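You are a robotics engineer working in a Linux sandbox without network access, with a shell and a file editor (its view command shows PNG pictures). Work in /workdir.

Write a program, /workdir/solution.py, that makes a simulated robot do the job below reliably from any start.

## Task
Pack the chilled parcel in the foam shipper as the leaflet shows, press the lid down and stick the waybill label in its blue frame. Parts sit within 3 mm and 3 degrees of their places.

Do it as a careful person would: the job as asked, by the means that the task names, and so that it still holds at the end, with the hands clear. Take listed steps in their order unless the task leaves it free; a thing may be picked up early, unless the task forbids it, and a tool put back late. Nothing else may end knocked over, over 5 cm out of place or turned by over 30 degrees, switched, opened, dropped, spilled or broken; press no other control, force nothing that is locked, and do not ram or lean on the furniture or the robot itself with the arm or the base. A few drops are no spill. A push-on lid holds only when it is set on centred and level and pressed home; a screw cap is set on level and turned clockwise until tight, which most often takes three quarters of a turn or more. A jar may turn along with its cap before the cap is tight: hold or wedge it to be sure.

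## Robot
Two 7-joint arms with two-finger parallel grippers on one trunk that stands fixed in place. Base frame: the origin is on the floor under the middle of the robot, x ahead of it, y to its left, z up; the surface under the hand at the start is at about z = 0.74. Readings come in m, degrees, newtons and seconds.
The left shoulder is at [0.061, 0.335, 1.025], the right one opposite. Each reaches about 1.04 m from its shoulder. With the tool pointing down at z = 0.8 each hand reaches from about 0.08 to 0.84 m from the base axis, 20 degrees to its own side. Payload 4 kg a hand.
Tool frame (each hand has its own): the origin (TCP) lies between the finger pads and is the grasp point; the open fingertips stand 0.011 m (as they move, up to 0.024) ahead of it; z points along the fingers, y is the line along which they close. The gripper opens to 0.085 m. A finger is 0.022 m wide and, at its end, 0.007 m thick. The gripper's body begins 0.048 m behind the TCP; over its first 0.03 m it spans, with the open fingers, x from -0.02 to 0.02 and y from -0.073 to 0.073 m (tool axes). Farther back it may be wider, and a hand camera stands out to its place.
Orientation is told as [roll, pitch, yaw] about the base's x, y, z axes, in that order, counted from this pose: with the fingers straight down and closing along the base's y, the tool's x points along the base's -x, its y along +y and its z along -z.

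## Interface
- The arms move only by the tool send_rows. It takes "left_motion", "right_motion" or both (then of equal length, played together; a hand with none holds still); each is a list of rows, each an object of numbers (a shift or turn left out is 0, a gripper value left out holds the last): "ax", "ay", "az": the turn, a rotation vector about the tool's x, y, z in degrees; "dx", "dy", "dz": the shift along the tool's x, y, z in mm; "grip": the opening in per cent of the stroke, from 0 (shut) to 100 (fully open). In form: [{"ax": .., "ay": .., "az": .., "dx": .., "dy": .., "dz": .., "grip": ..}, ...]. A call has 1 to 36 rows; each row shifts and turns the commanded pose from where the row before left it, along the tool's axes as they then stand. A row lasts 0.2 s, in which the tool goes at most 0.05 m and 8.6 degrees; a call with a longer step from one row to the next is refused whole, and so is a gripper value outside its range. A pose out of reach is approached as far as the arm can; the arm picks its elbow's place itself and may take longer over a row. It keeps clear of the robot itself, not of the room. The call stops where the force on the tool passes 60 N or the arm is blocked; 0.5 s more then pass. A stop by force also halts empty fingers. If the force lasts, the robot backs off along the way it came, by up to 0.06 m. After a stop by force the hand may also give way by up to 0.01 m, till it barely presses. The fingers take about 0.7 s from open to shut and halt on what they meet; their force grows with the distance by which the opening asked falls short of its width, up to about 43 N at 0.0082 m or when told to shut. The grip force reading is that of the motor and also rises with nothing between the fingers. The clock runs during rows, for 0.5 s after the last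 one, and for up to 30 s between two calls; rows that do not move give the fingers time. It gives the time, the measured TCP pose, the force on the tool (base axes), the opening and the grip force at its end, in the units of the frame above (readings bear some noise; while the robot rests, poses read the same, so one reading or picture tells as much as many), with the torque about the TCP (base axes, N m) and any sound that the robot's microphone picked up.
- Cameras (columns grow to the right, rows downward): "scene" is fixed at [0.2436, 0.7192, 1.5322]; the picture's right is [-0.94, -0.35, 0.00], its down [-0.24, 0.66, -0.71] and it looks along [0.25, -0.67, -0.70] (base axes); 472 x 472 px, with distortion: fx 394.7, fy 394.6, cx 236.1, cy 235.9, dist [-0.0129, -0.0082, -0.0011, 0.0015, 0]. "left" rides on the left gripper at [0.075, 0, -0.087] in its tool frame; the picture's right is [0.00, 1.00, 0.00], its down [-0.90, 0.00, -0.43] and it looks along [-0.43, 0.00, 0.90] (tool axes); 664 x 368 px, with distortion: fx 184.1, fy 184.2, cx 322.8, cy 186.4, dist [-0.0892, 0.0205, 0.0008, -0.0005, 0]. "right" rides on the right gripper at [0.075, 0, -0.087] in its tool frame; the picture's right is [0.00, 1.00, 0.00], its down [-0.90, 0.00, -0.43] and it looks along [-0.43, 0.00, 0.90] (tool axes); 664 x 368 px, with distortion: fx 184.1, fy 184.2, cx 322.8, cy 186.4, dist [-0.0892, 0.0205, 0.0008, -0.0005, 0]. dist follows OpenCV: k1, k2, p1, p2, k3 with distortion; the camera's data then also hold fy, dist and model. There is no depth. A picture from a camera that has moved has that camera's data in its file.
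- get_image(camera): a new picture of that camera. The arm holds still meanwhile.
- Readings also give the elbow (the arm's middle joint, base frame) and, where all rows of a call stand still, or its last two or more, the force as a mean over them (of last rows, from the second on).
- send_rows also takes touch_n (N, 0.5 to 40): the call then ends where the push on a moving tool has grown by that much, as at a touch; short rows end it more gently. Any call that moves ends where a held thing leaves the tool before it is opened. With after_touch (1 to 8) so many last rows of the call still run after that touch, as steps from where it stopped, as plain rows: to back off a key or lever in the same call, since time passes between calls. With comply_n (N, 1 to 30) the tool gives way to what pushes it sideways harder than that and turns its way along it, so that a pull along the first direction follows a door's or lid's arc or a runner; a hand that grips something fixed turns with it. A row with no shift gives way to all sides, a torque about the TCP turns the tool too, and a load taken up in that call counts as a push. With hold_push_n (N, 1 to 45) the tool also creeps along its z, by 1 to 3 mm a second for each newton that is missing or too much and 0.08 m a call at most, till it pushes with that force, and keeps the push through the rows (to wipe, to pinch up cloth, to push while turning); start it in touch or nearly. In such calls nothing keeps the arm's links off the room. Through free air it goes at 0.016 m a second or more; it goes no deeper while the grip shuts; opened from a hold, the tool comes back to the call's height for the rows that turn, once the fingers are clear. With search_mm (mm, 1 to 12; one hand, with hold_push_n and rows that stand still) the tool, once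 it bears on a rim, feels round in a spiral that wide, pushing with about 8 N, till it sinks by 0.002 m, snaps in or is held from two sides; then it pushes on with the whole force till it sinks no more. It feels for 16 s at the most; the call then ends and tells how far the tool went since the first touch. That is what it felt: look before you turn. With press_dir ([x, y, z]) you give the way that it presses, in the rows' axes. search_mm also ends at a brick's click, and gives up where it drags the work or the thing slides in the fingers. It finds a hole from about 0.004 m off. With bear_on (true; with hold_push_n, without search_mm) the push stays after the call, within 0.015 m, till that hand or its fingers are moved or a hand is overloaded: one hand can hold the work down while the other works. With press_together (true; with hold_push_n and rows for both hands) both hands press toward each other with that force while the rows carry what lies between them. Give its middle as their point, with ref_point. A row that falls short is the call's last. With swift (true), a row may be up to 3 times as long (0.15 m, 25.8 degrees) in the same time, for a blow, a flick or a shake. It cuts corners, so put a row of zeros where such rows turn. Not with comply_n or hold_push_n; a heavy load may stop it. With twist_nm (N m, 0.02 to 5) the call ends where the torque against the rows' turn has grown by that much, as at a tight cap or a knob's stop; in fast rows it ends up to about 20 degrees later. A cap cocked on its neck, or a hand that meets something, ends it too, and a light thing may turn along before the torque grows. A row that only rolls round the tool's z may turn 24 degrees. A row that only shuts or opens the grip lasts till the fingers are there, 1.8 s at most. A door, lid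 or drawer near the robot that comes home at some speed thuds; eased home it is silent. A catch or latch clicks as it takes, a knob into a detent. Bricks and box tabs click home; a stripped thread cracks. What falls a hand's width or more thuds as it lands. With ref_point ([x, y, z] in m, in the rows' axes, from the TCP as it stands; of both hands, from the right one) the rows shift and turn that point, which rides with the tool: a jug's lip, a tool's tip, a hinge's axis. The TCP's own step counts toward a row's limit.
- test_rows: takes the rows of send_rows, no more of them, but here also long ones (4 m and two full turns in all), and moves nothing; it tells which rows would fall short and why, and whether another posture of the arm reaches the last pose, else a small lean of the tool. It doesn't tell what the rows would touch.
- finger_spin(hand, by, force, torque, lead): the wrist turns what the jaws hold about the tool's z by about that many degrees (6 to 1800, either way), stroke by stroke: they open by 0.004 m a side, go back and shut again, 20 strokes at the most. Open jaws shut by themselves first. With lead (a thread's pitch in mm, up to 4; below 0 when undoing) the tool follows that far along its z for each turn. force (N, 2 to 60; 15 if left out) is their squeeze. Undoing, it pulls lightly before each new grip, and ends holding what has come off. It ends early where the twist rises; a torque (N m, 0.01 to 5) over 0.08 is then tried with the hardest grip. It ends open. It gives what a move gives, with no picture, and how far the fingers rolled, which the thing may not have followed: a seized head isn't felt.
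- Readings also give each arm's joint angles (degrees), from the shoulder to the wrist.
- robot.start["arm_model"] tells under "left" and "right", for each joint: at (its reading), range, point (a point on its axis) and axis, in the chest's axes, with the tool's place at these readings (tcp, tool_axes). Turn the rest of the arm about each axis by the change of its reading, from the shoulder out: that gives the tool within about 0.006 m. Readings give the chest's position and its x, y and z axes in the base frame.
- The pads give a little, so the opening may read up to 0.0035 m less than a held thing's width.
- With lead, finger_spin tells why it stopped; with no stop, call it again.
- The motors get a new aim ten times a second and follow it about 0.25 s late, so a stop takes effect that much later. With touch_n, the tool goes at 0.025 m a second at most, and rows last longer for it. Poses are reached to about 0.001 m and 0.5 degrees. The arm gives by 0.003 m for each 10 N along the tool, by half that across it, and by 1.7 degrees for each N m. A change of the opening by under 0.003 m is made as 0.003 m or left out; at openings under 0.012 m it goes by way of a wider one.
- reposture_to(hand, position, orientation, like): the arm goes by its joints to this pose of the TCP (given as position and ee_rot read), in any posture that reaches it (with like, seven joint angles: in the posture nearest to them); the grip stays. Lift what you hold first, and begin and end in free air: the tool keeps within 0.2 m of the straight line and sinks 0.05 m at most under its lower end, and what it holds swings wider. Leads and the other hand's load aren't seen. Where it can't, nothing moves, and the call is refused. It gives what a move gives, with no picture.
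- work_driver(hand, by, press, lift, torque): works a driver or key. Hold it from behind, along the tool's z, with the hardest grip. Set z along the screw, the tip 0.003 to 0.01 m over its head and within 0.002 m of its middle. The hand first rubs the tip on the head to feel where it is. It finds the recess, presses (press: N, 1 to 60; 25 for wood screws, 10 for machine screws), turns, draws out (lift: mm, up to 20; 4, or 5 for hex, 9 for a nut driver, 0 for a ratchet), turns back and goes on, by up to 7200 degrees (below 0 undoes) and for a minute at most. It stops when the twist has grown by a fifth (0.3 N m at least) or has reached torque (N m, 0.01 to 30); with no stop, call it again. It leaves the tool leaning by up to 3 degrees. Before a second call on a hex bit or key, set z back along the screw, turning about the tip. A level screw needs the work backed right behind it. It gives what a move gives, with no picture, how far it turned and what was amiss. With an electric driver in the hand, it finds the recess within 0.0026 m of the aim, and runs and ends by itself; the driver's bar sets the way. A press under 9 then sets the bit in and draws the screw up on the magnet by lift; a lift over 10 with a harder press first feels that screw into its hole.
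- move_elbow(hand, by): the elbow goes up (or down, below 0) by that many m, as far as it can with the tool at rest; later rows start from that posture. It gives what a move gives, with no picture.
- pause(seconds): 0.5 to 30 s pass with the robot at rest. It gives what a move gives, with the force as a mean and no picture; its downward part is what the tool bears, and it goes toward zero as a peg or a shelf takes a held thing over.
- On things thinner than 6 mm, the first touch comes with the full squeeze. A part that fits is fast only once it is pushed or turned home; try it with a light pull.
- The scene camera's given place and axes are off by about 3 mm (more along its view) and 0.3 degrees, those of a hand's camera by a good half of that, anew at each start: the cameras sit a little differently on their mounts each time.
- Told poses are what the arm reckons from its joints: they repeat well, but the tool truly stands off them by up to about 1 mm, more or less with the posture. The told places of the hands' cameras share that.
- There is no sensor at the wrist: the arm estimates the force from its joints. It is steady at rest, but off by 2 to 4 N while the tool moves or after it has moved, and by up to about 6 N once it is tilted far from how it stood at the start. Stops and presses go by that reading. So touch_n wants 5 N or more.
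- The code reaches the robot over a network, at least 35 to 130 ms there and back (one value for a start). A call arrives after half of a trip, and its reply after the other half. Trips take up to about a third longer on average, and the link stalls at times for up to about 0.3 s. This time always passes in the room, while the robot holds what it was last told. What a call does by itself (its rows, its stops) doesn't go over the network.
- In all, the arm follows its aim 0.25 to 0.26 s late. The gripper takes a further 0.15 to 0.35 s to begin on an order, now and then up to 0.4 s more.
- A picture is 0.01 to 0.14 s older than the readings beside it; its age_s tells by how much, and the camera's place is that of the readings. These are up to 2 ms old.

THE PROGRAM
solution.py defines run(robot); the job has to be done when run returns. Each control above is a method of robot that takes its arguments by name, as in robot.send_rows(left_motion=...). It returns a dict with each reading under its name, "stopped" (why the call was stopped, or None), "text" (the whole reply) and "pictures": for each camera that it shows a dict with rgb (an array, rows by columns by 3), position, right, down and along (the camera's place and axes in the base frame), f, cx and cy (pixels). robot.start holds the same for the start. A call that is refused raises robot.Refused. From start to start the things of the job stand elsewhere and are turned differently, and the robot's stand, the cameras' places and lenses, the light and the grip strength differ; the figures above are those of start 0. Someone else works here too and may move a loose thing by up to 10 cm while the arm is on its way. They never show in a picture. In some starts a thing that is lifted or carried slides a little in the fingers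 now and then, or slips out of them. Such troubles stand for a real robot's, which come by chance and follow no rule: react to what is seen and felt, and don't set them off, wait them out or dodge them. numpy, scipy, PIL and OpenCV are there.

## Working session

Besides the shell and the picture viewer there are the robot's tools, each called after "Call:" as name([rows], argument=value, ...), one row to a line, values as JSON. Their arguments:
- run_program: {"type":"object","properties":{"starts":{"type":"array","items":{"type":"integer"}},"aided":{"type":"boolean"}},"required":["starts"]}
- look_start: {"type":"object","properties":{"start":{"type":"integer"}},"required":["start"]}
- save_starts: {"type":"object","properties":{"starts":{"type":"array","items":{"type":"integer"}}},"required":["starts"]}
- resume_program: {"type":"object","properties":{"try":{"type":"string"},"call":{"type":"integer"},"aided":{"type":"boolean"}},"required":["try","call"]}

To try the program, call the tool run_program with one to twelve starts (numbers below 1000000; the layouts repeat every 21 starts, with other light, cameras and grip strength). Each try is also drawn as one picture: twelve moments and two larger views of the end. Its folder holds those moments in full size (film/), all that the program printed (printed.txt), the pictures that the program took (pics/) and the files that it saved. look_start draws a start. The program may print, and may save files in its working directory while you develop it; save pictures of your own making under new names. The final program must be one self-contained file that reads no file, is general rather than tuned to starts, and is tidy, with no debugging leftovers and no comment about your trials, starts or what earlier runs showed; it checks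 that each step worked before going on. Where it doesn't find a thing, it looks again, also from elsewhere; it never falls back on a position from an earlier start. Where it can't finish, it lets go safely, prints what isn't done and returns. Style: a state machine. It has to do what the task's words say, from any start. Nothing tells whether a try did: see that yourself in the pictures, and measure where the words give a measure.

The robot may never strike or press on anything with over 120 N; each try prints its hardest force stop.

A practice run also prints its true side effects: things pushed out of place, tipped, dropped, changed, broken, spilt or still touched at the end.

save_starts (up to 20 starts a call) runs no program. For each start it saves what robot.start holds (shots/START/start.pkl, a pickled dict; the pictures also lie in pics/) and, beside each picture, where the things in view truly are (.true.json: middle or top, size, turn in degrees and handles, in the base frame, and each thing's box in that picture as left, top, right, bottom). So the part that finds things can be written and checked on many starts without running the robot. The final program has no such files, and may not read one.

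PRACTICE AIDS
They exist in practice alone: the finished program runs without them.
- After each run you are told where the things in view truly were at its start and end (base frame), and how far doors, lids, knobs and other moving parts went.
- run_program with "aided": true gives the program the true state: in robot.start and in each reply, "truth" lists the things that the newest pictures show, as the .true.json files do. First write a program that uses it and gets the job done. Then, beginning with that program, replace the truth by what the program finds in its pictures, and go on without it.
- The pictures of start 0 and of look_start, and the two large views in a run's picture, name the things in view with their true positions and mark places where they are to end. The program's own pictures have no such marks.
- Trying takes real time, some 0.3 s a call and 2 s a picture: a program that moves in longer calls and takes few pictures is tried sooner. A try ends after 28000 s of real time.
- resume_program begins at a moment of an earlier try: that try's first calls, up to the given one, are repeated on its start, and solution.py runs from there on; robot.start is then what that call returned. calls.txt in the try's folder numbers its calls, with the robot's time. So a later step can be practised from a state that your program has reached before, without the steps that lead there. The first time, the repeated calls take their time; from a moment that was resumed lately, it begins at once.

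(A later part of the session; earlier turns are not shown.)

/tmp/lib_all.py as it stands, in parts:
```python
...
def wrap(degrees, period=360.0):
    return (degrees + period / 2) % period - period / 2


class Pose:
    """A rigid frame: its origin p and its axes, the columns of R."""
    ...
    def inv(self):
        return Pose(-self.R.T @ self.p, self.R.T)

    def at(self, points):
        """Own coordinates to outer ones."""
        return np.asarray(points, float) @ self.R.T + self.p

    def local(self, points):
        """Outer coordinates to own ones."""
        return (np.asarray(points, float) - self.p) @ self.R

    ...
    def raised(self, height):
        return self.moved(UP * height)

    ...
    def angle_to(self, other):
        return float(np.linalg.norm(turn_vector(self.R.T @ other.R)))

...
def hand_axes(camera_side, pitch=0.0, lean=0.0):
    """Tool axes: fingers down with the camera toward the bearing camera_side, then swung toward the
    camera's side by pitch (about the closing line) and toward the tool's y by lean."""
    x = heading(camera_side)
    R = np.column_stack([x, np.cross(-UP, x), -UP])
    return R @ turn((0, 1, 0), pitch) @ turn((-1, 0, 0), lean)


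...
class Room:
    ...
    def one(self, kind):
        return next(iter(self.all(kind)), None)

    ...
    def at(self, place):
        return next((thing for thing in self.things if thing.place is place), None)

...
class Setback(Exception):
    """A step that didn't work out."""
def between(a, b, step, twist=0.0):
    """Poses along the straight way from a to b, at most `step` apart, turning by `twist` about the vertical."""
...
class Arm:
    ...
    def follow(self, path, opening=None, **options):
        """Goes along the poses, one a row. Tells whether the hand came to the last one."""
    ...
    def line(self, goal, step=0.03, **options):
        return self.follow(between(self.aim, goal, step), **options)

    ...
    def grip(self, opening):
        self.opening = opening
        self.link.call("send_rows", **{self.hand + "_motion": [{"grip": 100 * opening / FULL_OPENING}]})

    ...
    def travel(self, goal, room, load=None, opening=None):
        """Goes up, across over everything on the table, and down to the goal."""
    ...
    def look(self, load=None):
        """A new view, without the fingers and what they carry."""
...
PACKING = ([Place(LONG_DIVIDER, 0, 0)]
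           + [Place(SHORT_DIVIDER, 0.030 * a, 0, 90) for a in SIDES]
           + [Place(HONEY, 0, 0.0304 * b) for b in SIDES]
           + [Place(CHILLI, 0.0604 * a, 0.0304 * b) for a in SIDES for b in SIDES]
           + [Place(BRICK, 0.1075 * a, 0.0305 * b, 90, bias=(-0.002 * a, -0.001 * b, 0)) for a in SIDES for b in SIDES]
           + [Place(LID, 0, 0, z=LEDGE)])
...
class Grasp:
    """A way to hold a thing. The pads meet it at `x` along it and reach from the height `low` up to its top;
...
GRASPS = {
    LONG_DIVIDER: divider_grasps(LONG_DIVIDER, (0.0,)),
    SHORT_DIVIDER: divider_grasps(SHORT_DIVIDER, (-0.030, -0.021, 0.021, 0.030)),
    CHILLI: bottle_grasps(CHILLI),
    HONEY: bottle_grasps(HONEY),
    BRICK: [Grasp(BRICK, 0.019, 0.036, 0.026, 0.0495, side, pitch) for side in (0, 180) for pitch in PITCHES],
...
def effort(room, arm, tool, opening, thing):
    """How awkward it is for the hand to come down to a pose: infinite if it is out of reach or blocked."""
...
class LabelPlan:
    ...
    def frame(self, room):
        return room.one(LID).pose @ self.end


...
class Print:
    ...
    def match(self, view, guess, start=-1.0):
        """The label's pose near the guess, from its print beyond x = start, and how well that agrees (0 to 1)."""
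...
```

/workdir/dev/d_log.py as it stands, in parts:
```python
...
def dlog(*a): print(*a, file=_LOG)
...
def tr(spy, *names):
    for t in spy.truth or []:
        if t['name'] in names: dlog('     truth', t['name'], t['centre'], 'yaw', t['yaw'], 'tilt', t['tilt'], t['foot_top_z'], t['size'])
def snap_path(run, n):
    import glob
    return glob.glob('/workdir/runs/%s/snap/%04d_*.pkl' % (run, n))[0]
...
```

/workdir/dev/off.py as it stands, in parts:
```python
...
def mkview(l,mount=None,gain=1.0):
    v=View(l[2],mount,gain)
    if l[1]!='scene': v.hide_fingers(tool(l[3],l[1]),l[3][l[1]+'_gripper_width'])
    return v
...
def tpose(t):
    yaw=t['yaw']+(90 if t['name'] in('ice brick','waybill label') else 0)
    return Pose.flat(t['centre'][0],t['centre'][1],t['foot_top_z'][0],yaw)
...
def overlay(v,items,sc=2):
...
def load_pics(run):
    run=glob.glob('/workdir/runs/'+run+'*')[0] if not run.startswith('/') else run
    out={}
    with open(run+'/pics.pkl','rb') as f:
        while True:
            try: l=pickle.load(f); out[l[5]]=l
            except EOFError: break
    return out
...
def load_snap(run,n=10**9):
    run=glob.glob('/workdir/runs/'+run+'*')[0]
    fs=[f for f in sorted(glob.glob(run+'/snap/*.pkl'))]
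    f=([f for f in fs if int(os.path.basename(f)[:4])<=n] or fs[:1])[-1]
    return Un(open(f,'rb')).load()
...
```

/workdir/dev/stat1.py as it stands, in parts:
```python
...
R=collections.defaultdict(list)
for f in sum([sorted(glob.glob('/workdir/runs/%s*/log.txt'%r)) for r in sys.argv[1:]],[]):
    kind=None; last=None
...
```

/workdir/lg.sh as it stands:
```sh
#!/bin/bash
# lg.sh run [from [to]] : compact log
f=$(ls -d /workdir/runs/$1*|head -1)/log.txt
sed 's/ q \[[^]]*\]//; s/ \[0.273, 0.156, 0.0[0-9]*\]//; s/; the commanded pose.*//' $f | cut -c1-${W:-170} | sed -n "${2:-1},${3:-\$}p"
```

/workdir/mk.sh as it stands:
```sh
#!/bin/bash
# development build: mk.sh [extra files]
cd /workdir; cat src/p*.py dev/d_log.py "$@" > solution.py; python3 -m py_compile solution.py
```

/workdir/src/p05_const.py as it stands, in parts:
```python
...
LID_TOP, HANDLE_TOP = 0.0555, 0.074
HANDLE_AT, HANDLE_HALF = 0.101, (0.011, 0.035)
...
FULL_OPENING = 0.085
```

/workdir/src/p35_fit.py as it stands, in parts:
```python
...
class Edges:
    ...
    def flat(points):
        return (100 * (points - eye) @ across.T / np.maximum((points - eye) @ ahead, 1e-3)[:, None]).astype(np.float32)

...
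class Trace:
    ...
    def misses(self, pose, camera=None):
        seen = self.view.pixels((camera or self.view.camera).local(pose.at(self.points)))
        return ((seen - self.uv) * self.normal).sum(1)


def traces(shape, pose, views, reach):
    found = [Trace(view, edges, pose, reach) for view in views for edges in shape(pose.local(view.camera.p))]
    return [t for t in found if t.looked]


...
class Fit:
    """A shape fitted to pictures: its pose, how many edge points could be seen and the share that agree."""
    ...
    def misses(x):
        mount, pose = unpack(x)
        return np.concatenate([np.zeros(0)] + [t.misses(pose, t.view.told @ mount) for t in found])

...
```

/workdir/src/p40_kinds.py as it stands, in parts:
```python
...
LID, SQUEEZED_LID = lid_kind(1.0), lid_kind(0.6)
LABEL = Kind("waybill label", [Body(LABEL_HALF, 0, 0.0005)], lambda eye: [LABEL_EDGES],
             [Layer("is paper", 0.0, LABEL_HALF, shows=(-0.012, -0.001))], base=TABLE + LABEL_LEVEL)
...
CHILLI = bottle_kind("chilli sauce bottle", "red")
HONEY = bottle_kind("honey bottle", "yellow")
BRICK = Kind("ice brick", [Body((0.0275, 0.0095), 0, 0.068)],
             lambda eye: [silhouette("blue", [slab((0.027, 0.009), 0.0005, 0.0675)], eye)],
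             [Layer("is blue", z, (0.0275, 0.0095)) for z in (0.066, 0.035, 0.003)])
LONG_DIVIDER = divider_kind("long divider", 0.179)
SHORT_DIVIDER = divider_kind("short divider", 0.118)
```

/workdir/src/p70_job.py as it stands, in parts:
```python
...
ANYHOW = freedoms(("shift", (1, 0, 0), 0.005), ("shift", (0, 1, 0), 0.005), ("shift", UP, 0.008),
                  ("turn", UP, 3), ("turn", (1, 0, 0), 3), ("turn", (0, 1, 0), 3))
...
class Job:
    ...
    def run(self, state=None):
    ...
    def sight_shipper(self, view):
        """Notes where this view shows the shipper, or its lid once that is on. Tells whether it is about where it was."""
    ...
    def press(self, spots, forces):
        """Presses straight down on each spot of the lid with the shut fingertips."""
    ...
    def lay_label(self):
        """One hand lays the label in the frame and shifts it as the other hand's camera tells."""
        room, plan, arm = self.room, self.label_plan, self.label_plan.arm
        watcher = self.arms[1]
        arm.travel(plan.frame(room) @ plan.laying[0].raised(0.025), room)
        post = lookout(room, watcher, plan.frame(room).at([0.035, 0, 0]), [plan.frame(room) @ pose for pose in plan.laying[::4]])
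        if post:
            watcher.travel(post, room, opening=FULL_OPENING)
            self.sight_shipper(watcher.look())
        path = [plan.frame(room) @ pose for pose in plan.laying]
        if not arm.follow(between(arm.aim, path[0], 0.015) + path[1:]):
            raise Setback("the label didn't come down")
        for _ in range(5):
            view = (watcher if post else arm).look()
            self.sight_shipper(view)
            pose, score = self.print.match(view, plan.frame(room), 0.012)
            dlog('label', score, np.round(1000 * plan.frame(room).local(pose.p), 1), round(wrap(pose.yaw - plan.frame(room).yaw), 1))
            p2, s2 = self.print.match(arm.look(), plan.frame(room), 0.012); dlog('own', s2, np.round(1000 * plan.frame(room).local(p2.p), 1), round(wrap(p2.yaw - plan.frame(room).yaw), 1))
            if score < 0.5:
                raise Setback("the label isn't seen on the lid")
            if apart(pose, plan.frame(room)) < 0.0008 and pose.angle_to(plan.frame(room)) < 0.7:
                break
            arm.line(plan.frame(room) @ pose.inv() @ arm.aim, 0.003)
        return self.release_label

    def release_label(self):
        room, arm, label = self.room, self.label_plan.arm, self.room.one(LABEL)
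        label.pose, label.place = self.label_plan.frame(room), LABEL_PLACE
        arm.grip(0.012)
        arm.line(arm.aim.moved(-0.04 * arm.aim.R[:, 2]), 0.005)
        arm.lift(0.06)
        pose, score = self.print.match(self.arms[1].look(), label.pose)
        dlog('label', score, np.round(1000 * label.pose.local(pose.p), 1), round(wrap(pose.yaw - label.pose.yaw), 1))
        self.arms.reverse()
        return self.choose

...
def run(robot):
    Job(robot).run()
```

```bash
cd /workdir && W=200 ./lg.sh 023 28 125
```

```text
  #277 t478.0 send_ l n1 [0.5837, 0.0822, 0.9272] F [-0.1, 0.1, 0.6] w 0.0847 0.0 
== inspect_lid #277 t478.0 
  #278 t479.8 send_ l n6 [0.4522, 0.0737, 0.9486] F [2.2, 0.4, -0.5] w 0.0847 0.0 
  #279 pic left | true-believed box [1.6, 0.8, 0.0] yaw 0.2 tilt 0 | shipper [1.5, 0.9] 0.2
     fit[inspect_lid] share 0.97 n266 shift [-0.2, 0.8, -0.7] turn 0.4
     fit[sight_shipper] share 0.99 n265 shift [0.0, 0.7, 0.0] turn 0.0
== choose #279 t479.8 
== press_lid #279 t479.8 
  #281 t481.8 send_ l n3 [0.4829, 0.0763, 0.9031] F [0.9, 1.1, 0.2] w 0.0 28.3 
  #282 t483.6 send_ l n6 [0.4829, 0.0764, 0.8749] F [1.3, 0.9, 0.0] w 0.0 27.8 
  #283 t486.2 send_ l n10 [0.4849, 0.0751, 0.8618] F [-3.7, 3.1, 35.5] w 0.0 25.0 
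  #284 t487.8 send_ l n5 [0.4831, 0.0754, 0.8897] F [1.8, 0.6, -0.3] w 0.0 27.6 
  #285 t489.4 send_ l n5 [0.5424, 0.0811, 0.8757] F [0.9, -0.4, 0.8] w 0.0 27.9 
  #286 t491.9 send_ l n10 [0.5443, 0.0807, 0.8631] F [-1.2, 1.6, 16.9] w 0.0 25.3 
  #287 t493.5 send_ l n5 [0.5426, 0.0815, 0.8988] F [-0.2, 0.1, -1.1] w 0.0 28.7 
  #288 t495.7 send_ l n8 [0.422, 0.0729, 0.8764] F [1.9, 0.2, 1.2] w 0.0 27.8 
  #289 t498.3 send_ l n10 [0.4232, 0.0719, 0.8634] F [-0.5, 0.6, 16.1] w 0.0 24.8 
  #290 t499.9 send_ l n5 [0.4223, 0.0728, 0.9011] F [1.2, 0.3, -1.2] w 0.0 27.5 
== inspect_lid #290 t499.9 
  #291 t501.1 send_ l n3 [0.4531, 0.0748, 0.9498] F [1.1, -0.3, -0.9] w 0.0851 0.1 
  #292 pic left | label-lid [234.0, -317.0, -16.0] yaw -4.0 tilt 0 z [0.815, 0.816] lid tilt 0
     fit[inspect_lid] share 0.98 n266 shift [-0.6, 0.2, -0.9] turn 0.4
     fit[sight_shipper] share 0.98 n265 shift [-0.1, 0.1, 0.0] turn 0.0
== choose #292 t501.1 
== sight_label #292 t501.1 
  #294 t504.0 send_ l n10 [0.4212, 0.4495, 1.0209] F [1.5, 0.2, 0.0] w 0.0851 0.1 
  #296 t506.5 send_ r n9 [0.6275, -0.2396, 0.8753] F [3.9, 1.2, 0.0] w 0.0847 0.0 
  #297 pic right | label-lid [234.0, -317.0, -16.0] yaw -4.0 tilt 0 z [0.815, 0.816] lid tilt 0
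== pinch_label #297 t506.5 
  #299 t513.0 send_ r n25 [0.618, -0.239, 0.8221] F [4.3, -0.2, -1.2] w 0.0285 0.0 
  #300 t515.0 send_ r n6 [0.6483, -0.2391, 0.8225] F [3.9, 1.1, -0.2] w 0.0285 0.1 
  #301 t516.4 send_ r n1 [0.6491, -0.2389, 0.8269] F [5.6, 1.3, 4.4] w 0.0004 27.8 
  #302 t518.6 send_ r n8 [0.648, -0.2389, 0.8524] F [3.7, 1.1, -3.4] w 0.0004 27.6 
  #303 t521.4 send_ r n11 [0.6178, -0.239, 0.9917] F [4.4, -1.1, -2.2] w 0.0004 28.1 
== lay_label #303 t521.4 
  #305 t525.3 send_ r n9 [0.4926, 0.0782, 1.0256] F [4.5, 0.8, -0.9] w 0.0004 27.2 
  #307 t530.2 send_ l n21 [0.5826, 0.191, 0.909] F [1.4, 0.0, -0.2] w 0.0851 0.1 
  #308 pic left | label-lid [53.1, 0.4, 140.0] yaw 0.0 tilt 55 z [0.92, 1.021] lid tilt 0
     fit[sight_shipper] share 0.77 n306 shift [-0.5, -0.2, 0.0] turn 0.0
  #309 t534.7 send_ r n19 [0.4232, 0.073, 0.8821] F [6.8, 2.7, -0.4] w 0.0004 27.0 
  #310 pic left | label-lid [4.0, -0.3, 33.0] yaw 0.0 tilt 0 z [0.85, 0.878] lid tilt 0
     fit[sight_shipper] share 0.82 n306 shift [-0.0, -0.8, 0.0] turn 0.1
label 0.9832459092140198 [-1.2 -0.4  0. ] 0.5
  #311 pic right | label-lid [4.0, -0.3, 33.0] yaw 0.0 tilt 0 z [0.85, 0.878] lid tilt 0
own 0.9645764827728271 [2.6 0.6 0. ] 0.0
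  #312 t536.0 send_ r n2 [0.4236, 0.0735, 0.8825] F [4.8, 1.5, -0.7] w 0.0004 27.4 
  #313 pic left | label-lid [4.1, 0.7, 33.0] yaw 0.0 tilt 0 z [0.85, 0.878] lid tilt 0
     fit[sight_shipper] share 0.83 n306 shift [0.1, 0.5, 0.0] turn 0.1
label 0.9842923879623413 [-1.2  0.2  0. ] 0.0
  #314 pic right | label-lid [4.1, 0.7, 33.0] yaw 0.0 tilt 0 z [0.85, 0.878] lid tilt 0
own 0.966636598110199 [2.6 0.4 0. ] -0.2
  #315 t537.2 send_ r n2 [0.4241, 0.0738, 0.8824] F [3.0, 1.0, -0.8] w 0.0004 27.3 
  #316 pic left | label-lid [4.1, 0.7, 33.0] yaw 0.0 tilt 0 z [0.85, 0.878] lid tilt 0
     fit[sight_shipper] share 0.82 n306 shift [0.6, 0.2, 0.0] turn 0.0
label 0.9809871912002563 [-1.2 -0.4  0. ] 0.5
  #317 pic right | label-lid [4.1, 0.7, 33.0] yaw 0.0 tilt 0 z [0.85, 0.878] lid tilt 0
own 0.9669322967529297 [2.6 0.4 0. ] 0.0
  #318 t538.5 send_ r n2 [0.4252, 0.0746, 0.8828] F [1.4, 0.3, -1.1] w 0.0004 27.8 
  #319 pic left | label-lid [4.1, 0.7, 33.0] yaw 0.0 tilt 0 z [0.85, 0.879] lid tilt 0
     fit[sight_shipper] share 0.82 n306 shift [0.8, 0.3, 0.0] turn 0.1
label 0.9837489128112793 [-1.   0.4  0. ] -0.5
  #320 pic right | label-lid [4.1, 0.7, 33.0] yaw 0.0 tilt 0 z [0.85, 0.879] lid tilt 0
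own 0.9614460468292236 [2.8 0.6 0. ] -0.5
  #321 t539.8 send_ r n2 [0.4254, 0.0747, 0.8826] F [1.7, 1.0, -0.4] w 0.0004 27.0 
  #322 pic left | label-lid [4.0, -0.3, 33.0] yaw 0.0 tilt 0 z [0.85, 0.878] lid tilt 0
     fit[sight_shipper] share 0.80 n306 shift [0.3, 0.0, 0.0] turn 0.0
label 0.982542872428894 [-1.   0.4  0. ] -0.5
  #323 pic right | label-lid [4.0, -0.3, 33.0] yaw 0.0 tilt 0 z [0.85, 0.878] lid tilt 0
own 0.9650815725326538 [2.6 0.4 0. ] -0.2
  #324 t541.1 send_ r n2 [0.4258, 0.0746, 0.8827] F [-0.1, 2.1, 0.2] w 0.0004 27.7 
== release_label #324 t541.1 
  #325 t542.7 send_ r n1 [0.4257, 0.0745, 0.8827] F [4.0, 2.0, -1.9] w 0.0122 0.1 
  #326 t545.3 send_ r n10 [0.3978, 0.0711, 0.9071] F [5.7, 1.2, -2.0] w 0.0122 0.1 
  #327 t546.7 send_ r n4 [0.3977, 0.0704, 0.9672] F [4.5, 1.0, -1.6] w 0.0122 0.0 
  #328 pic left | label-lid [0.1, 1.0, 19.0] yaw 0.0 tilt 0 z [0.85, 0.85] lid tilt 0
label 0.9741950035095215 [-2.2 -0.2  0. ] 0.0
== choose #328 t546.7 
== press_label #328 t546.7 
  #330 t551.9 send_ r n20 [0.4214, -0.4503, 1.0196] F [4.1, 1.8, 1.8] w 0.0847 0.0 
  #332 t554.6 send_ l n10 [0.484, 0.076, 0.904] F [0.9, 1.1, -0.7] w 0.0 26.9 
  #333 t556.4 send_ l n6 [0.484, 0.0768, 0.8757] F [0.3, -0.1, 0.8] w 0.0 27.2 
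  #334 t559.0 send_ l n10 [0.4846, 0.0762, 0.8741] F [-0.7, 2.3, 12.5] w 0.0 25.1 
  #335 t560.4 send_ l n4 [0.4839, 0.0766, 0.9005] F [1.4, 0.1, -1.2] w 0.0 26.7 
  #336 t562.2 send_ l n6 [0.481, 0.1107, 0.876] F [1.5, -0.1, 0.4] w 0.0 27.2 
  #337 t564.8 send_ l n10 [0.4824, 0.1103, 0.8692] F [1.1, 1.7, 11.1] w 0.0 25.1 
  #338 t566.2 send_ l n4 [0.4811, 0.1105, 0.9026] F [0.1, 0.0, -1.3] w 0.0 27.0 
  #339 t568.2 send_ l n7 [0.486, 0.0431, 0.8754] F [1.4, -0.7, 0.1] w 0.0 27.1 
  #340 t570.8 send_ l n10 [0.4868, 0.0422, 0.869] F [1.0, 0.9, 11.5] w 0.0 24.9 
  #341 t572.1 send_ l n4 [0.4861, 0.0429, 0.9027] F [1.6, 0.4, -1.4] w 0.0 26.6 
  #342 t574.1 send_ l n7 [0.5098, 0.079, 0.8761] F [2.6, -1.1, 1.0] w 0.0 26.4 
  #343 t576.7 send_ l n10 [0.5106, 0.0783, 0.8741] F [1.1, 0.3, 12.1] w 0.0 25.5 
  #344 t578.1 send_ l n4 [0.5098, 0.0787, 0.9005] F [1.0, 1.0, -0.8] w 0.0 26.8 
  #345 t579.9 send_ l n6 [0.5074, 0.1125, 0.8754] F [1.2, 0.6, 1.3] w 0.0 26.8 
  #346 t582.5 send_ l n10 [0.5084, 0.1125, 0.8684] F [0.5, -0.4, 11.0] w 0.0 25.3 
  #347 t583.9 send_ l n4 [0.5075, 0.1125, 0.9031] F [1.6, 0.3, -1.3] w 0.0 26.7 
  #348 t585.9 send_ l n7 [0.5118, 0.0449, 0.8753] F [1.6, -0.5, 0.1] w 0.0 27.0 
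  #349 t588.5 send_ l n10 [0.5131, 0.0441, 0.8679] F [0.3, 1.5, 10.1] w 0.0 24.7 
  #350 t589.9 send_ l n4 [0.5127, 0.0454, 0.9015] F [1.0, -1.1, 0.5] w 0.0 26.9 
```

```bash
cd /workdir && W=200 ./lg.sh 023 | tail -7; cat > dev/t9.py <<'E'
from off import *
P=load_pics('023'); S=load_snap('023',297); A={a.hand:a for a in S['arms']}
def V(n): l=P[n]; return mkview(l,A[l[1]].mount,A[l[1]].gain)
L=S['room'].one(LABEL).pose; print(L.p,L.yaw)
v=V(297); f=Fit(LABEL.shape,L,[v],ANYHOW); print(f.share,f.seen,L.local(f.pose.p)*1000,f.pose.tilt)
t=traces(LABEL.shape,L,[v],3)[0]; m=t.misses(L)
for name,k in (('near',t.points[:,0]<-0.064),('far',t.points[:,0]>0.064),('l',t.points[:,1]>0.045),('r',t.points[:,1]<-0.045)): print(name,np.round(m[k],1))
ims=[overlay(v,[(LABEL.shape,L)],2)[0:600,300:1000]]
for n in (310,328):
    v=V(n); lid=tpose([t for t in P[n][4] if t['name']=='foam lid'][0]); f=Fit(LID.shape,lid,[v]); print(lid.local(f.pose.p)*1000)
    pose,sc=S['print'].match(v,f.pose.raised(LID_TOP),0.012)
    ims.append(overlay(v,[(LID.shape,f.pose),(LABEL.shape,pose)],2)[0:600,300:1000])
v=V(max(P)); ims.append(overlay(v,[],2)[0:600,300:1000])
cv2.imwrite('/workdir/v/a.png',np.vstack([np.hstack(ims[:2]),np.hstack(ims[2:])]))
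E
cd dev; python3 t9.py
```

```text
== choose #377 t643.2 
== finish #377 t643.2 
  #379 t645.1 send_ l n5 [0.478, 0.1667, 0.9292] F [1.4, -0.1, -1.3] w 0.0851 0.0 
  #380 pic left | label-lid [-1.0, 0.1, 19.0] yaw 0.0 tilt 0 z [0.85, 0.851] lid tilt 0
     fit[sight_shipper] share 1.00 n312 shift [2.5, -3.1, 0.0] turn 0.0
label 0.9736732244491577 [-0.6  0.4  0. ] -0.2
== end t645.1
[ 0.7187 -0.2396  0.8155] -0.06752334228166561
0.9818181818181818 110 [-0.2773  0.0786  1.0883] 0.3485148450048739
near [0.2 0.2 0.3 0.2 0.2 0.3 0.3 0.4 0.4 0.4 0.1 0.1 0.1 0.1 0.1 0.1 0.1 0.1 0.1 0.1 0.2 0.2 0.1]
far [0.3 0.3 0.3 0.3 0.3 0.2 0.3 0.5 0.5 0.5 0.4 0.5 0.5 0.5 0.4 0.4 0.3 0.  0.  0.  0.  0.1 0.1]
l [0.2 0.  0.1 0.1 0.2 0.  0.3 0.4 0.5 0.6 0.7 0.6 0.6 0.5 0.3 0.4 0.4 0.2 0.2 0.4 0.4 0.5 0.5 0.5 0.4 0.3 0.3 0.3 0.3 0.1 0.1]
r [ 0.3 -0.   0.   0.1  0.2  0.4  0.2  0.2  0.3  0.4  0.4  0.4  0.5  0.5  0.5  0.6  0.4  0.5  0.2  0.3  0.3  0.3  0.1  0.1  0.2  0.3  0.3  0.4  0.5  0.5  0.5]
[-2.2117 -0.9952  0.    ]
[-1.4296 -0.317   0.    ]
```

View /workdir/v/a.png

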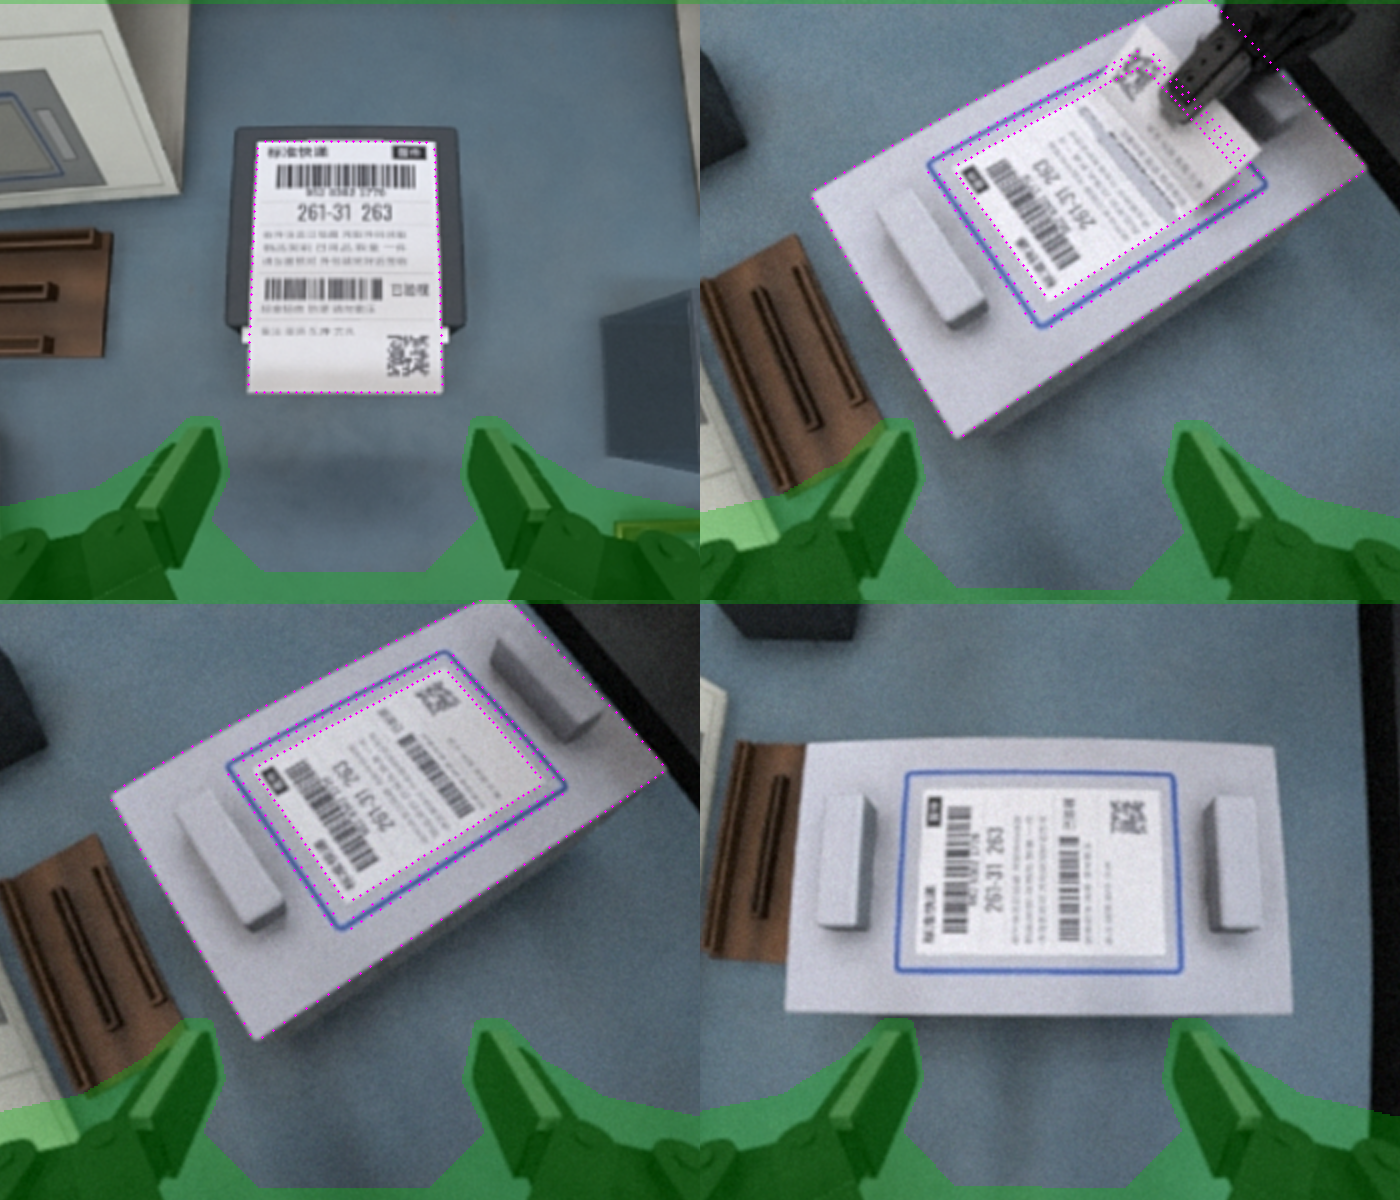

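```bash
cd /workdir && python3 - <<'E'
f='src/p70_job.py'; s=open(f).read()
a=s.index('        path = [plan.frame(room) @ pose for pose in plan.laying]'); b=s.index('    def release_label')
s=s[:a]+'''        shift = Pose()
        for _ in range(4):
            path = [plan.frame(room) @ shift @ pose for pose in plan.laying]
            if not arm.follow(between(arm.aim, path[0], 0.015) + path[1:]):
                raise Setback("the label didn't come down")
            view = (watcher if post else arm).look()
            self.sight_shipper(view)
            pose, score = self.print.match(view, plan.frame(room), 0.012)
            dlog('label', score, np.round(1000 * plan.frame(room).local(pose.p), 1), round(wrap(pose.yaw - plan.frame(room).yaw), 1))
            p2, s2 = self.print.match(arm.look(), plan.frame(room), 0.012); dlog('own', s2, np.round(1000 * plan.frame(room).local(p2.p), 1), round(wrap(p2.yaw - plan.frame(room).yaw), 1))
            if score < 0.5:
                raise Setback("the label isn't seen on the lid")
            error = plan.frame(room).inv() @ pose
            if np.linalg.norm(error.p) < 0.0014 and abs(error.yaw) < 1.2:
                break
            shift = error.inv() @ shift
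            arm.follow(path[-2::-1])
        else:
            raise Setback("the label doesn't come to lie in its frame")
        return self.release_label

'''+s[b:]
open(f,'w').write(s)
E
cat > dev/x11.py <<'E'
RESUME=(snap_path('009_start3',257),'choose')
MOST_SETBACKS=1
def STOP_AT(job,name): return name=='press_label'
def tip_lid(job,spy):
    room=job.room; lid=room.one(LID); arm=job.arms[0]
    end=lid.pose if lid.pose.R[0,0]>0 else lid.pose@Pose.flat(0,0,0,180)
    g=end@Grasp(LID,0.041,0.085,0.085,LID_TOP+0.001,0,0,-HANDLE_AT).tool
    arm.travel(g.raised(0.04),room,opening=FULL_OPENING); arm.line(g,0.01); arm.grip(0); arm.follow([arm.aim]*2); arm.line(g.raised(0.08),0.01)
    for p in (0,45,80,100,120):
        arm.line(Pose((0.5+0.002*p,0.25,1.0+0.001*p),hand_axes(0,p)),0.02); arm.follow([arm.aim]*5); arm.look(); dlog('pitch',p); tr(spy,'waybill label','foam lid')
    spy.get_image(camera='scene')
def HOOK(job,spy):
    job.run(job.choose)
    lab=job.room.one(LABEL).pose
    job.press(lab.at([(-0.052,0,0)]),(12,))
    tip_lid(job,spy)
E
./mk.sh dev/x11.py
```

```text
(no output)
```

Call:
resume_program(try="009_start3", call=257, aided=true)

```text
start 3: the program ran to its end; ended at 587 s after 91 calls; force stops 0; side effects: cold lid is still touched; picture: runs/024_start3/film.png
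truly, at the start (base frame, m): foam shipper middle [0.484, 0.077, 0.771], turned 4.0 degrees; long divider middle [0.763, 0.03, 0.767], turned -90.0 degrees; short divider middle [0.725, 0.03, 0.767], turned -90.0 degrees; short divider middle [0.687, 0.03, 0.767], turned -90.0 degrees; chilli sauce bottle middle [0.618, -0.098, 0.779], turned -72.0 degrees; honey bottle middle [0.698, -0.354, 0.779], turned -131.0 degrees; chilli sauce bottle middle [0.566, -0.194, 0.779], turned -36.0 degrees; chilli sauce bottle middle [0.453, -0.356, 0.779], turned 163.0 degrees; honey bottle middle [0.716, -0.128, 0.779], turned 111.0 degrees; chilli sauce bottle middle [0.425, -0.178, 0.779], turned 45.0 degrees; ice brick middle [0.335, 0.349, 0.774], turned 142.0 degrees; ice brick middle [0.623, 0.437, 0.774], turned -33.0 degrees; ice brick middle [0.378, 0.236, 0.774], turned 121.0 degrees; ice brick middle [0.857, 0.391, 0.774], turned -126.0 degrees; foam lid middle [0.588, 0.27, 0.777], turned -2.0 degrees; waybill label middle [0.718, -0.24, 0.815], turned -90.0 degrees
truly, at the end (base frame, m): foam shipper middle [0.45, 0.087, 0.771], turned 7.0 degrees; long divider middle [0.449, 0.087, 0.777], turned 7.0 degrees; short divider middle [0.48, 0.091, 0.777], turned -82.0 degrees; short divider middle [0.419, 0.083, 0.777], turned -86.0 degrees; chilli sauce bottle middle [0.39, 0.048, 0.794], turned -64.0 degrees; honey bottle middle [0.444, 0.116, 0.794], turned -37.0 degrees; chilli sauce bottle middle [0.516, 0.065, 0.794], turned -29.0 degrees; chilli sauce bottle middle [0.509, 0.125, 0.794], turned 171.0 degrees; honey bottle middle [0.449, 0.056, 0.794], turned -173.0 degrees; chilli sauce bottle middle [0.382, 0.109, 0.794], turned 111.0 degrees; ice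 brick middle [0.339, 0.104, 0.789], turned -173.0 degrees; ice brick middle [0.56, 0.068, 0.789], turned -173.0 degrees; ice brick middle [0.348, 0.043, 0.789], turned 7.0 degrees; ice brick middle [0.554, 0.13, 0.789], turned -172.0 degrees; foam lid middle [0.764, 0.251, 1.233], turned 180.0 degrees; waybill label middle [0.745, 0.251, 1.23], turned -90.0 degrees
```

```bash
cd /workdir && W=170 ./lg.sh 024 | sed -n '/== lay_label/,$p' | grep -v "fit\["
```

```text
== lay_label #307 t525.3 
  #309 t529.2 send_ r n9 [0.4931, 0.0772, 1.0254] F [5.1, 1.0, 0.9] w 0.0004 27.6 
  #311 t534.2 send_ l n21 [0.582, 0.1918, 0.9083] F [2.0, 0.3, -0.8] w 0.0851 0.0 
  #312 pic left | label-lid [54.3, 2.3, 139.0] yaw 0.0 tilt 55 z [0.919, 1.02] lid tilt 0
  #313 t538.7 send_ r n19 [0.4233, 0.0718, 0.883] F [6.7, -1.4, 2.5] w 0.0004 27.6 
  #314 pic left | label-lid [4.1, 0.7, 33.0] yaw 0.0 tilt 0 z [0.85, 0.878] lid tilt 0
label 0.9853769540786743 [-0.4  0.4  0. ] -0.2
  #315 pic right | label-lid [4.1, 0.7, 33.0] yaw 0.0 tilt 0 z [0.85, 0.878] lid tilt 0
own 0.9636263847351074 [3.6 0.6 0. ] 0.0
== release_label #315 t538.7 
  #316 t540.2 send_ r n1 [0.4232, 0.0719, 0.882] F [6.7, 0.0, 0.7] w 0.0122 0.0 
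  #317 t542.6 send_ r n9 [0.3928, 0.0703, 0.9078] F [5.1, 1.5, -2.4] w 0.0122 0.0 
  #318 t543.8 send_ r n3 [0.3921, 0.0697, 0.9684] F [3.9, 0.2, -0.4] w 0.0122 0.0 
  #319 pic left | label-lid [0.1, 1.0, 19.0] yaw 0.0 tilt 0 z [0.85, 0.85] lid tilt 0
label 0.9732511043548584 [-0.6 -0.   0. ] 0.2
== choose #319 t543.8 
== press_label #319 t543.8 
  #321 t548.5 send_ r n19 [0.4209, -0.4503, 1.0194] F [3.0, 2.7, -1.2] w 0.0847 0.1 
  #323 t551.2 send_ l n10 [0.429, 0.0731, 0.9036] F [3.1, 0.9, 0.1] w 0.0 28.3 
  #324 t553.0 send_ l n6 [0.4296, 0.0731, 0.8751] F [0.9, 0.8, 0.5] w 0.0 28.0 
  #325 t555.6 send_ l n10 [0.4301, 0.0727, 0.8671] F [-0.3, -0.3, 10.3] w 0.0 28.2 
  #326 t557.0 send_ l n4 [0.4297, 0.0727, 0.904] F [0.5, 0.3, -0.6] w 0.0 28.2 
  #328 t560.3 send_ l n13 [0.3811, 0.0704, 0.9122] F [2.6, 0.0, -1.6] w 0.0851 0.0 
  #329 t562.1 send_ l n6 [0.381, 0.0704, 0.872] F [1.3, 0.1, 0.1] w 0.0851 0.0 
  #330 t563.8 send_ l n1 [0.3809, 0.0696, 0.8732] F [1.8, -1.6, 2.9] w 0.068 31.3 
  #331 t565.0 send_ l n3 [0.3809, 0.0698, 0.8731] F [0.0, -1.2, 4.7] w 0.068 31.3 
  #332 t567.4 send_ l n9 [0.3805, 0.0703, 0.9522] F [-0.6, 0.1, -9.6] w 0.0692 34.7 
  #333 t570.5 send_ l n13 [0.4995, 0.2504, 0.9987] F [0.9, -0.1, -1.5] w 0.0699 34.7 heard: thud
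  #334 t572.3 send_ l n6 [0.4995, 0.2503, 0.9987] F [0.9, -0.2, -1.6] w 0.0699 34.9 
  #335 pic left | label-lid [7.0, -0.5, 18.0] yaw 1.0 tilt 21 z [0.916, 0.963] lid tilt 21
pitch 0
     truth foam lid [0.585, 0.252, 0.922] yaw 0.0 tilt 21 [0.838, 1.005]
     truth waybill label [0.592, 0.252, 0.94] yaw -89.0 tilt 21 [0.916, 0.963] [0.092, 0.13, 0.0]
  #336 t574.4 send_ l n7 [0.5898, 0.2506, 1.0442] F [0.3, -1.4, -0.5] w 0.0699 35.2 
  #337 t576.2 send_ l n6 [0.5898, 0.2505, 1.044] F [0.3, -1.4, -0.6] w 0.0699 34.8 
  #338 pic left | label-lid [-7.9, 1.5, 17.0] yaw 0.0 tilt 24 z [1.04, 1.094] lid tilt 24
pitch 45
     truth foam lid [0.705, 0.251, 1.05] yaw 0.0 tilt 24 [0.96, 1.139]
     truth waybill label [0.697, 0.252, 1.067] yaw -90.0 tilt 24 [1.04, 1.094] [0.092, 0.13, 0.0]
  #339 t578.2 send_ l n6 [0.66, 0.2498, 1.0791] F [-0.5, -0.9, -0.9] w 0.0699 34.9 
  #340 t580.0 send_ l n6 [0.6599, 0.2499, 1.0795] F [-0.3, -0.7, -0.8] w 0.0699 34.8 
  #341 pic left | label-lid [-17.0, 1.1, 10.0] yaw -1.0 tilt 59 z [1.104, 1.217] lid tilt 59
pitch 80
     truth foam lid [0.751, 0.252, 1.151] yaw 1.0 tilt 59 [1.015, 1.288]
     truth waybill label [0.734, 0.252, 1.161] yaw -90.0 tilt 59 [1.104, 1.217] [0.092, 0.13, 0.0]
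  #342 t581.5 send_ l n4 [0.6999, 0.2502, 1.0991] F [-1.2, -1.9, -2.0] w 0.0699 35.3 
  #343 t583.3 send_ l n6 [0.6998, 0.2502, 1.0992] F [-1.2, -1.8, -2.0] w 0.0699 35.0 
  #344 pic left | label-lid [-19.0, 1.3, 3.0] yaw -1.0 tilt 79 z [1.137, 1.266] lid tilt 79
pitch 100
     truth foam lid [0.761, 0.252, 1.198] yaw 1.0 tilt 79 [1.057, 1.339]
     truth waybill label [0.742, 0.252, 1.201] yaw -90.0 tilt 79 [1.137, 1.266] [0.092, 0.13, 0.0]
  #345 t584.8 send_ l n4 [0.7399, 0.2499, 1.1194] F [-2.0, -2.3, -1.5] w 0.0699 34.9 
  #346 t586.5 send_ l n6 [0.7398, 0.2499, 1.1195] F [-2.1, -2.2, -1.4] w 0.0699 34.7 
  #347 pic left | label-lid [-19.0, 1.3, -3.0] yaw 0.0 tilt 99 z [1.165, 1.294] lid tilt 99
pitch 120
     truth foam lid [0.764, 0.251, 1.233] yaw 180.0 tilt 99 [1.092, 1.374]
     truth waybill label [0.745, 0.251, 1.23] yaw -90.0 tilt 99 [1.165, 1.294] [0.092, 0.13, 0.0]
  #348 pic scene | label-lid [-19.0, 1.3, -3.0] yaw 0.0 tilt 99 z [1.165, 1.294] lid tilt 99
== end t586.5
```

```bash
cd /workdir && cat > dev/pull.py <<'E'
def HOOK(job,spy):
    job.run()
    if not job.label_pressed: return
    spy.state='pulltest'; dlog('== pulltest')
    room=job.room; lid=room.one(LID); arm=job.arms[0]
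    gs=[(effort(room,arm,lid.pose@g.tool,0.085,lid)+g.cost+arm.aim.angle_to(lid.pose@g.tool)/90,lid.pose@g.tool) for g in GRASPS[LID]]
    g=min(gs,key=lambda x:x[0])[1]
    arm.travel(g.raised(0.04),room,opening=FULL_OPENING); arm.line(g,0.01); arm.grip(0); arm.follow([arm.aim]); arm.line(g.raised(0.028),0.005); arm.follow([arm.aim]*2)
    spy.get_image(camera='scene'); tr(spy,'foam lid','foam shipper'); arm.look(); tr(spy,'foam lid','foam shipper')
    arm.line(g,0.005); arm.grip(FULL_OPENING); arm.line(g.raised(0.06))
E
cat > dev/ev2.py <<'E'
from off import *
import re
NM={'long divider':LONG_DIVIDER,'short divider':SHORT_DIVIDER,'chilli sauce bottle':CHILLI,'honey bottle':HONEY,'ice brick':BRICK}
for d in sum([sorted(glob.glob('/workdir/runs/%s*'%r),key=lambda d:int(d.split('start')[1])) for r in sys.argv[1:]],[]):
    if not os.path.exists(d+'/pics.pkl'): print(d,'no pics'); continue
    P=load_pics(d); log=open(d+'/log.txt').read(); dev={}; lab=lid=None
    for n,l in P.items():
        T=l[4] or []; N={t['name']:t for t in T}; sh=N.get('foam shipper')
        if l[0]=='pulltest': break
        if 'waybill label' in N and 'foam lid' in N:
            a,b=N['waybill label'],N['foam lid']; lab=(np.round(tpose(b).local(a['centre'])[:2]*1000,1).tolist(),wrap(a['yaw']+90-b['yaw'],180))
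        if not sh: continue
        if 'foam lid' in N: lid=(np.round((tpose(sh).local(N['foam lid']['centre'])-[0,0,0.091])*1000,1).tolist(),N['foam lid']['tilt'])
        if 'S' not in dev: dev['S']=sh['yaw']
        F=tpose(sh)
        if abs(wrap(F.yaw-dev['S']))>90: F=F@Pose.flat(0,0,0,180)
        for t in T:
            k=NM.get(t['name'])
            if not k: continue
            q=F.local(t['centre'])
            for i,p in enumerate(PACKING):
                e=q-p.pose.at([0,0,k.height/2])
                if p.kind is k and np.hypot(*e[:2])<0.02 and abs(e[2])<0.02:
                    dev[i]=(np.linalg.norm(e)*1000,np.round(e*1000,1).tolist(),abs(wrap(tpose(t).yaw-F.yaw-p.pose.yaw,180)) if k.period else 0,t['tilt'],t['name'])
    dev.pop('S',None); w=max(dev.values(),default=None)
    pull=re.findall(r'truth foam shipper .*? tilt (\S+) (\[.*?\])',log.split('== pulltest')[1]) if '== pulltest' in log else None
    print(os.path.basename(d),'t',re.findall(r'== end t(\S+)',log),'parts',len(dev),'worst %.1f %s %s'%(w[0],w[1],w[4][:5]) if w else '','ang',max((max(v[2],v[3]) for v in dev.values()),default=0),'lid',lid,'label',lab,'pull',pull and pull[-1],'repos',log.count(' repos '))
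    for m in re.findall(r'!! setback (.*)',log): print('      !',m[:100])
    if 'Traceback' in log: print(log[log.index('Traceback'):][-400:])
E
./mk.sh dev/pull.py
```

```text
(no output)
```

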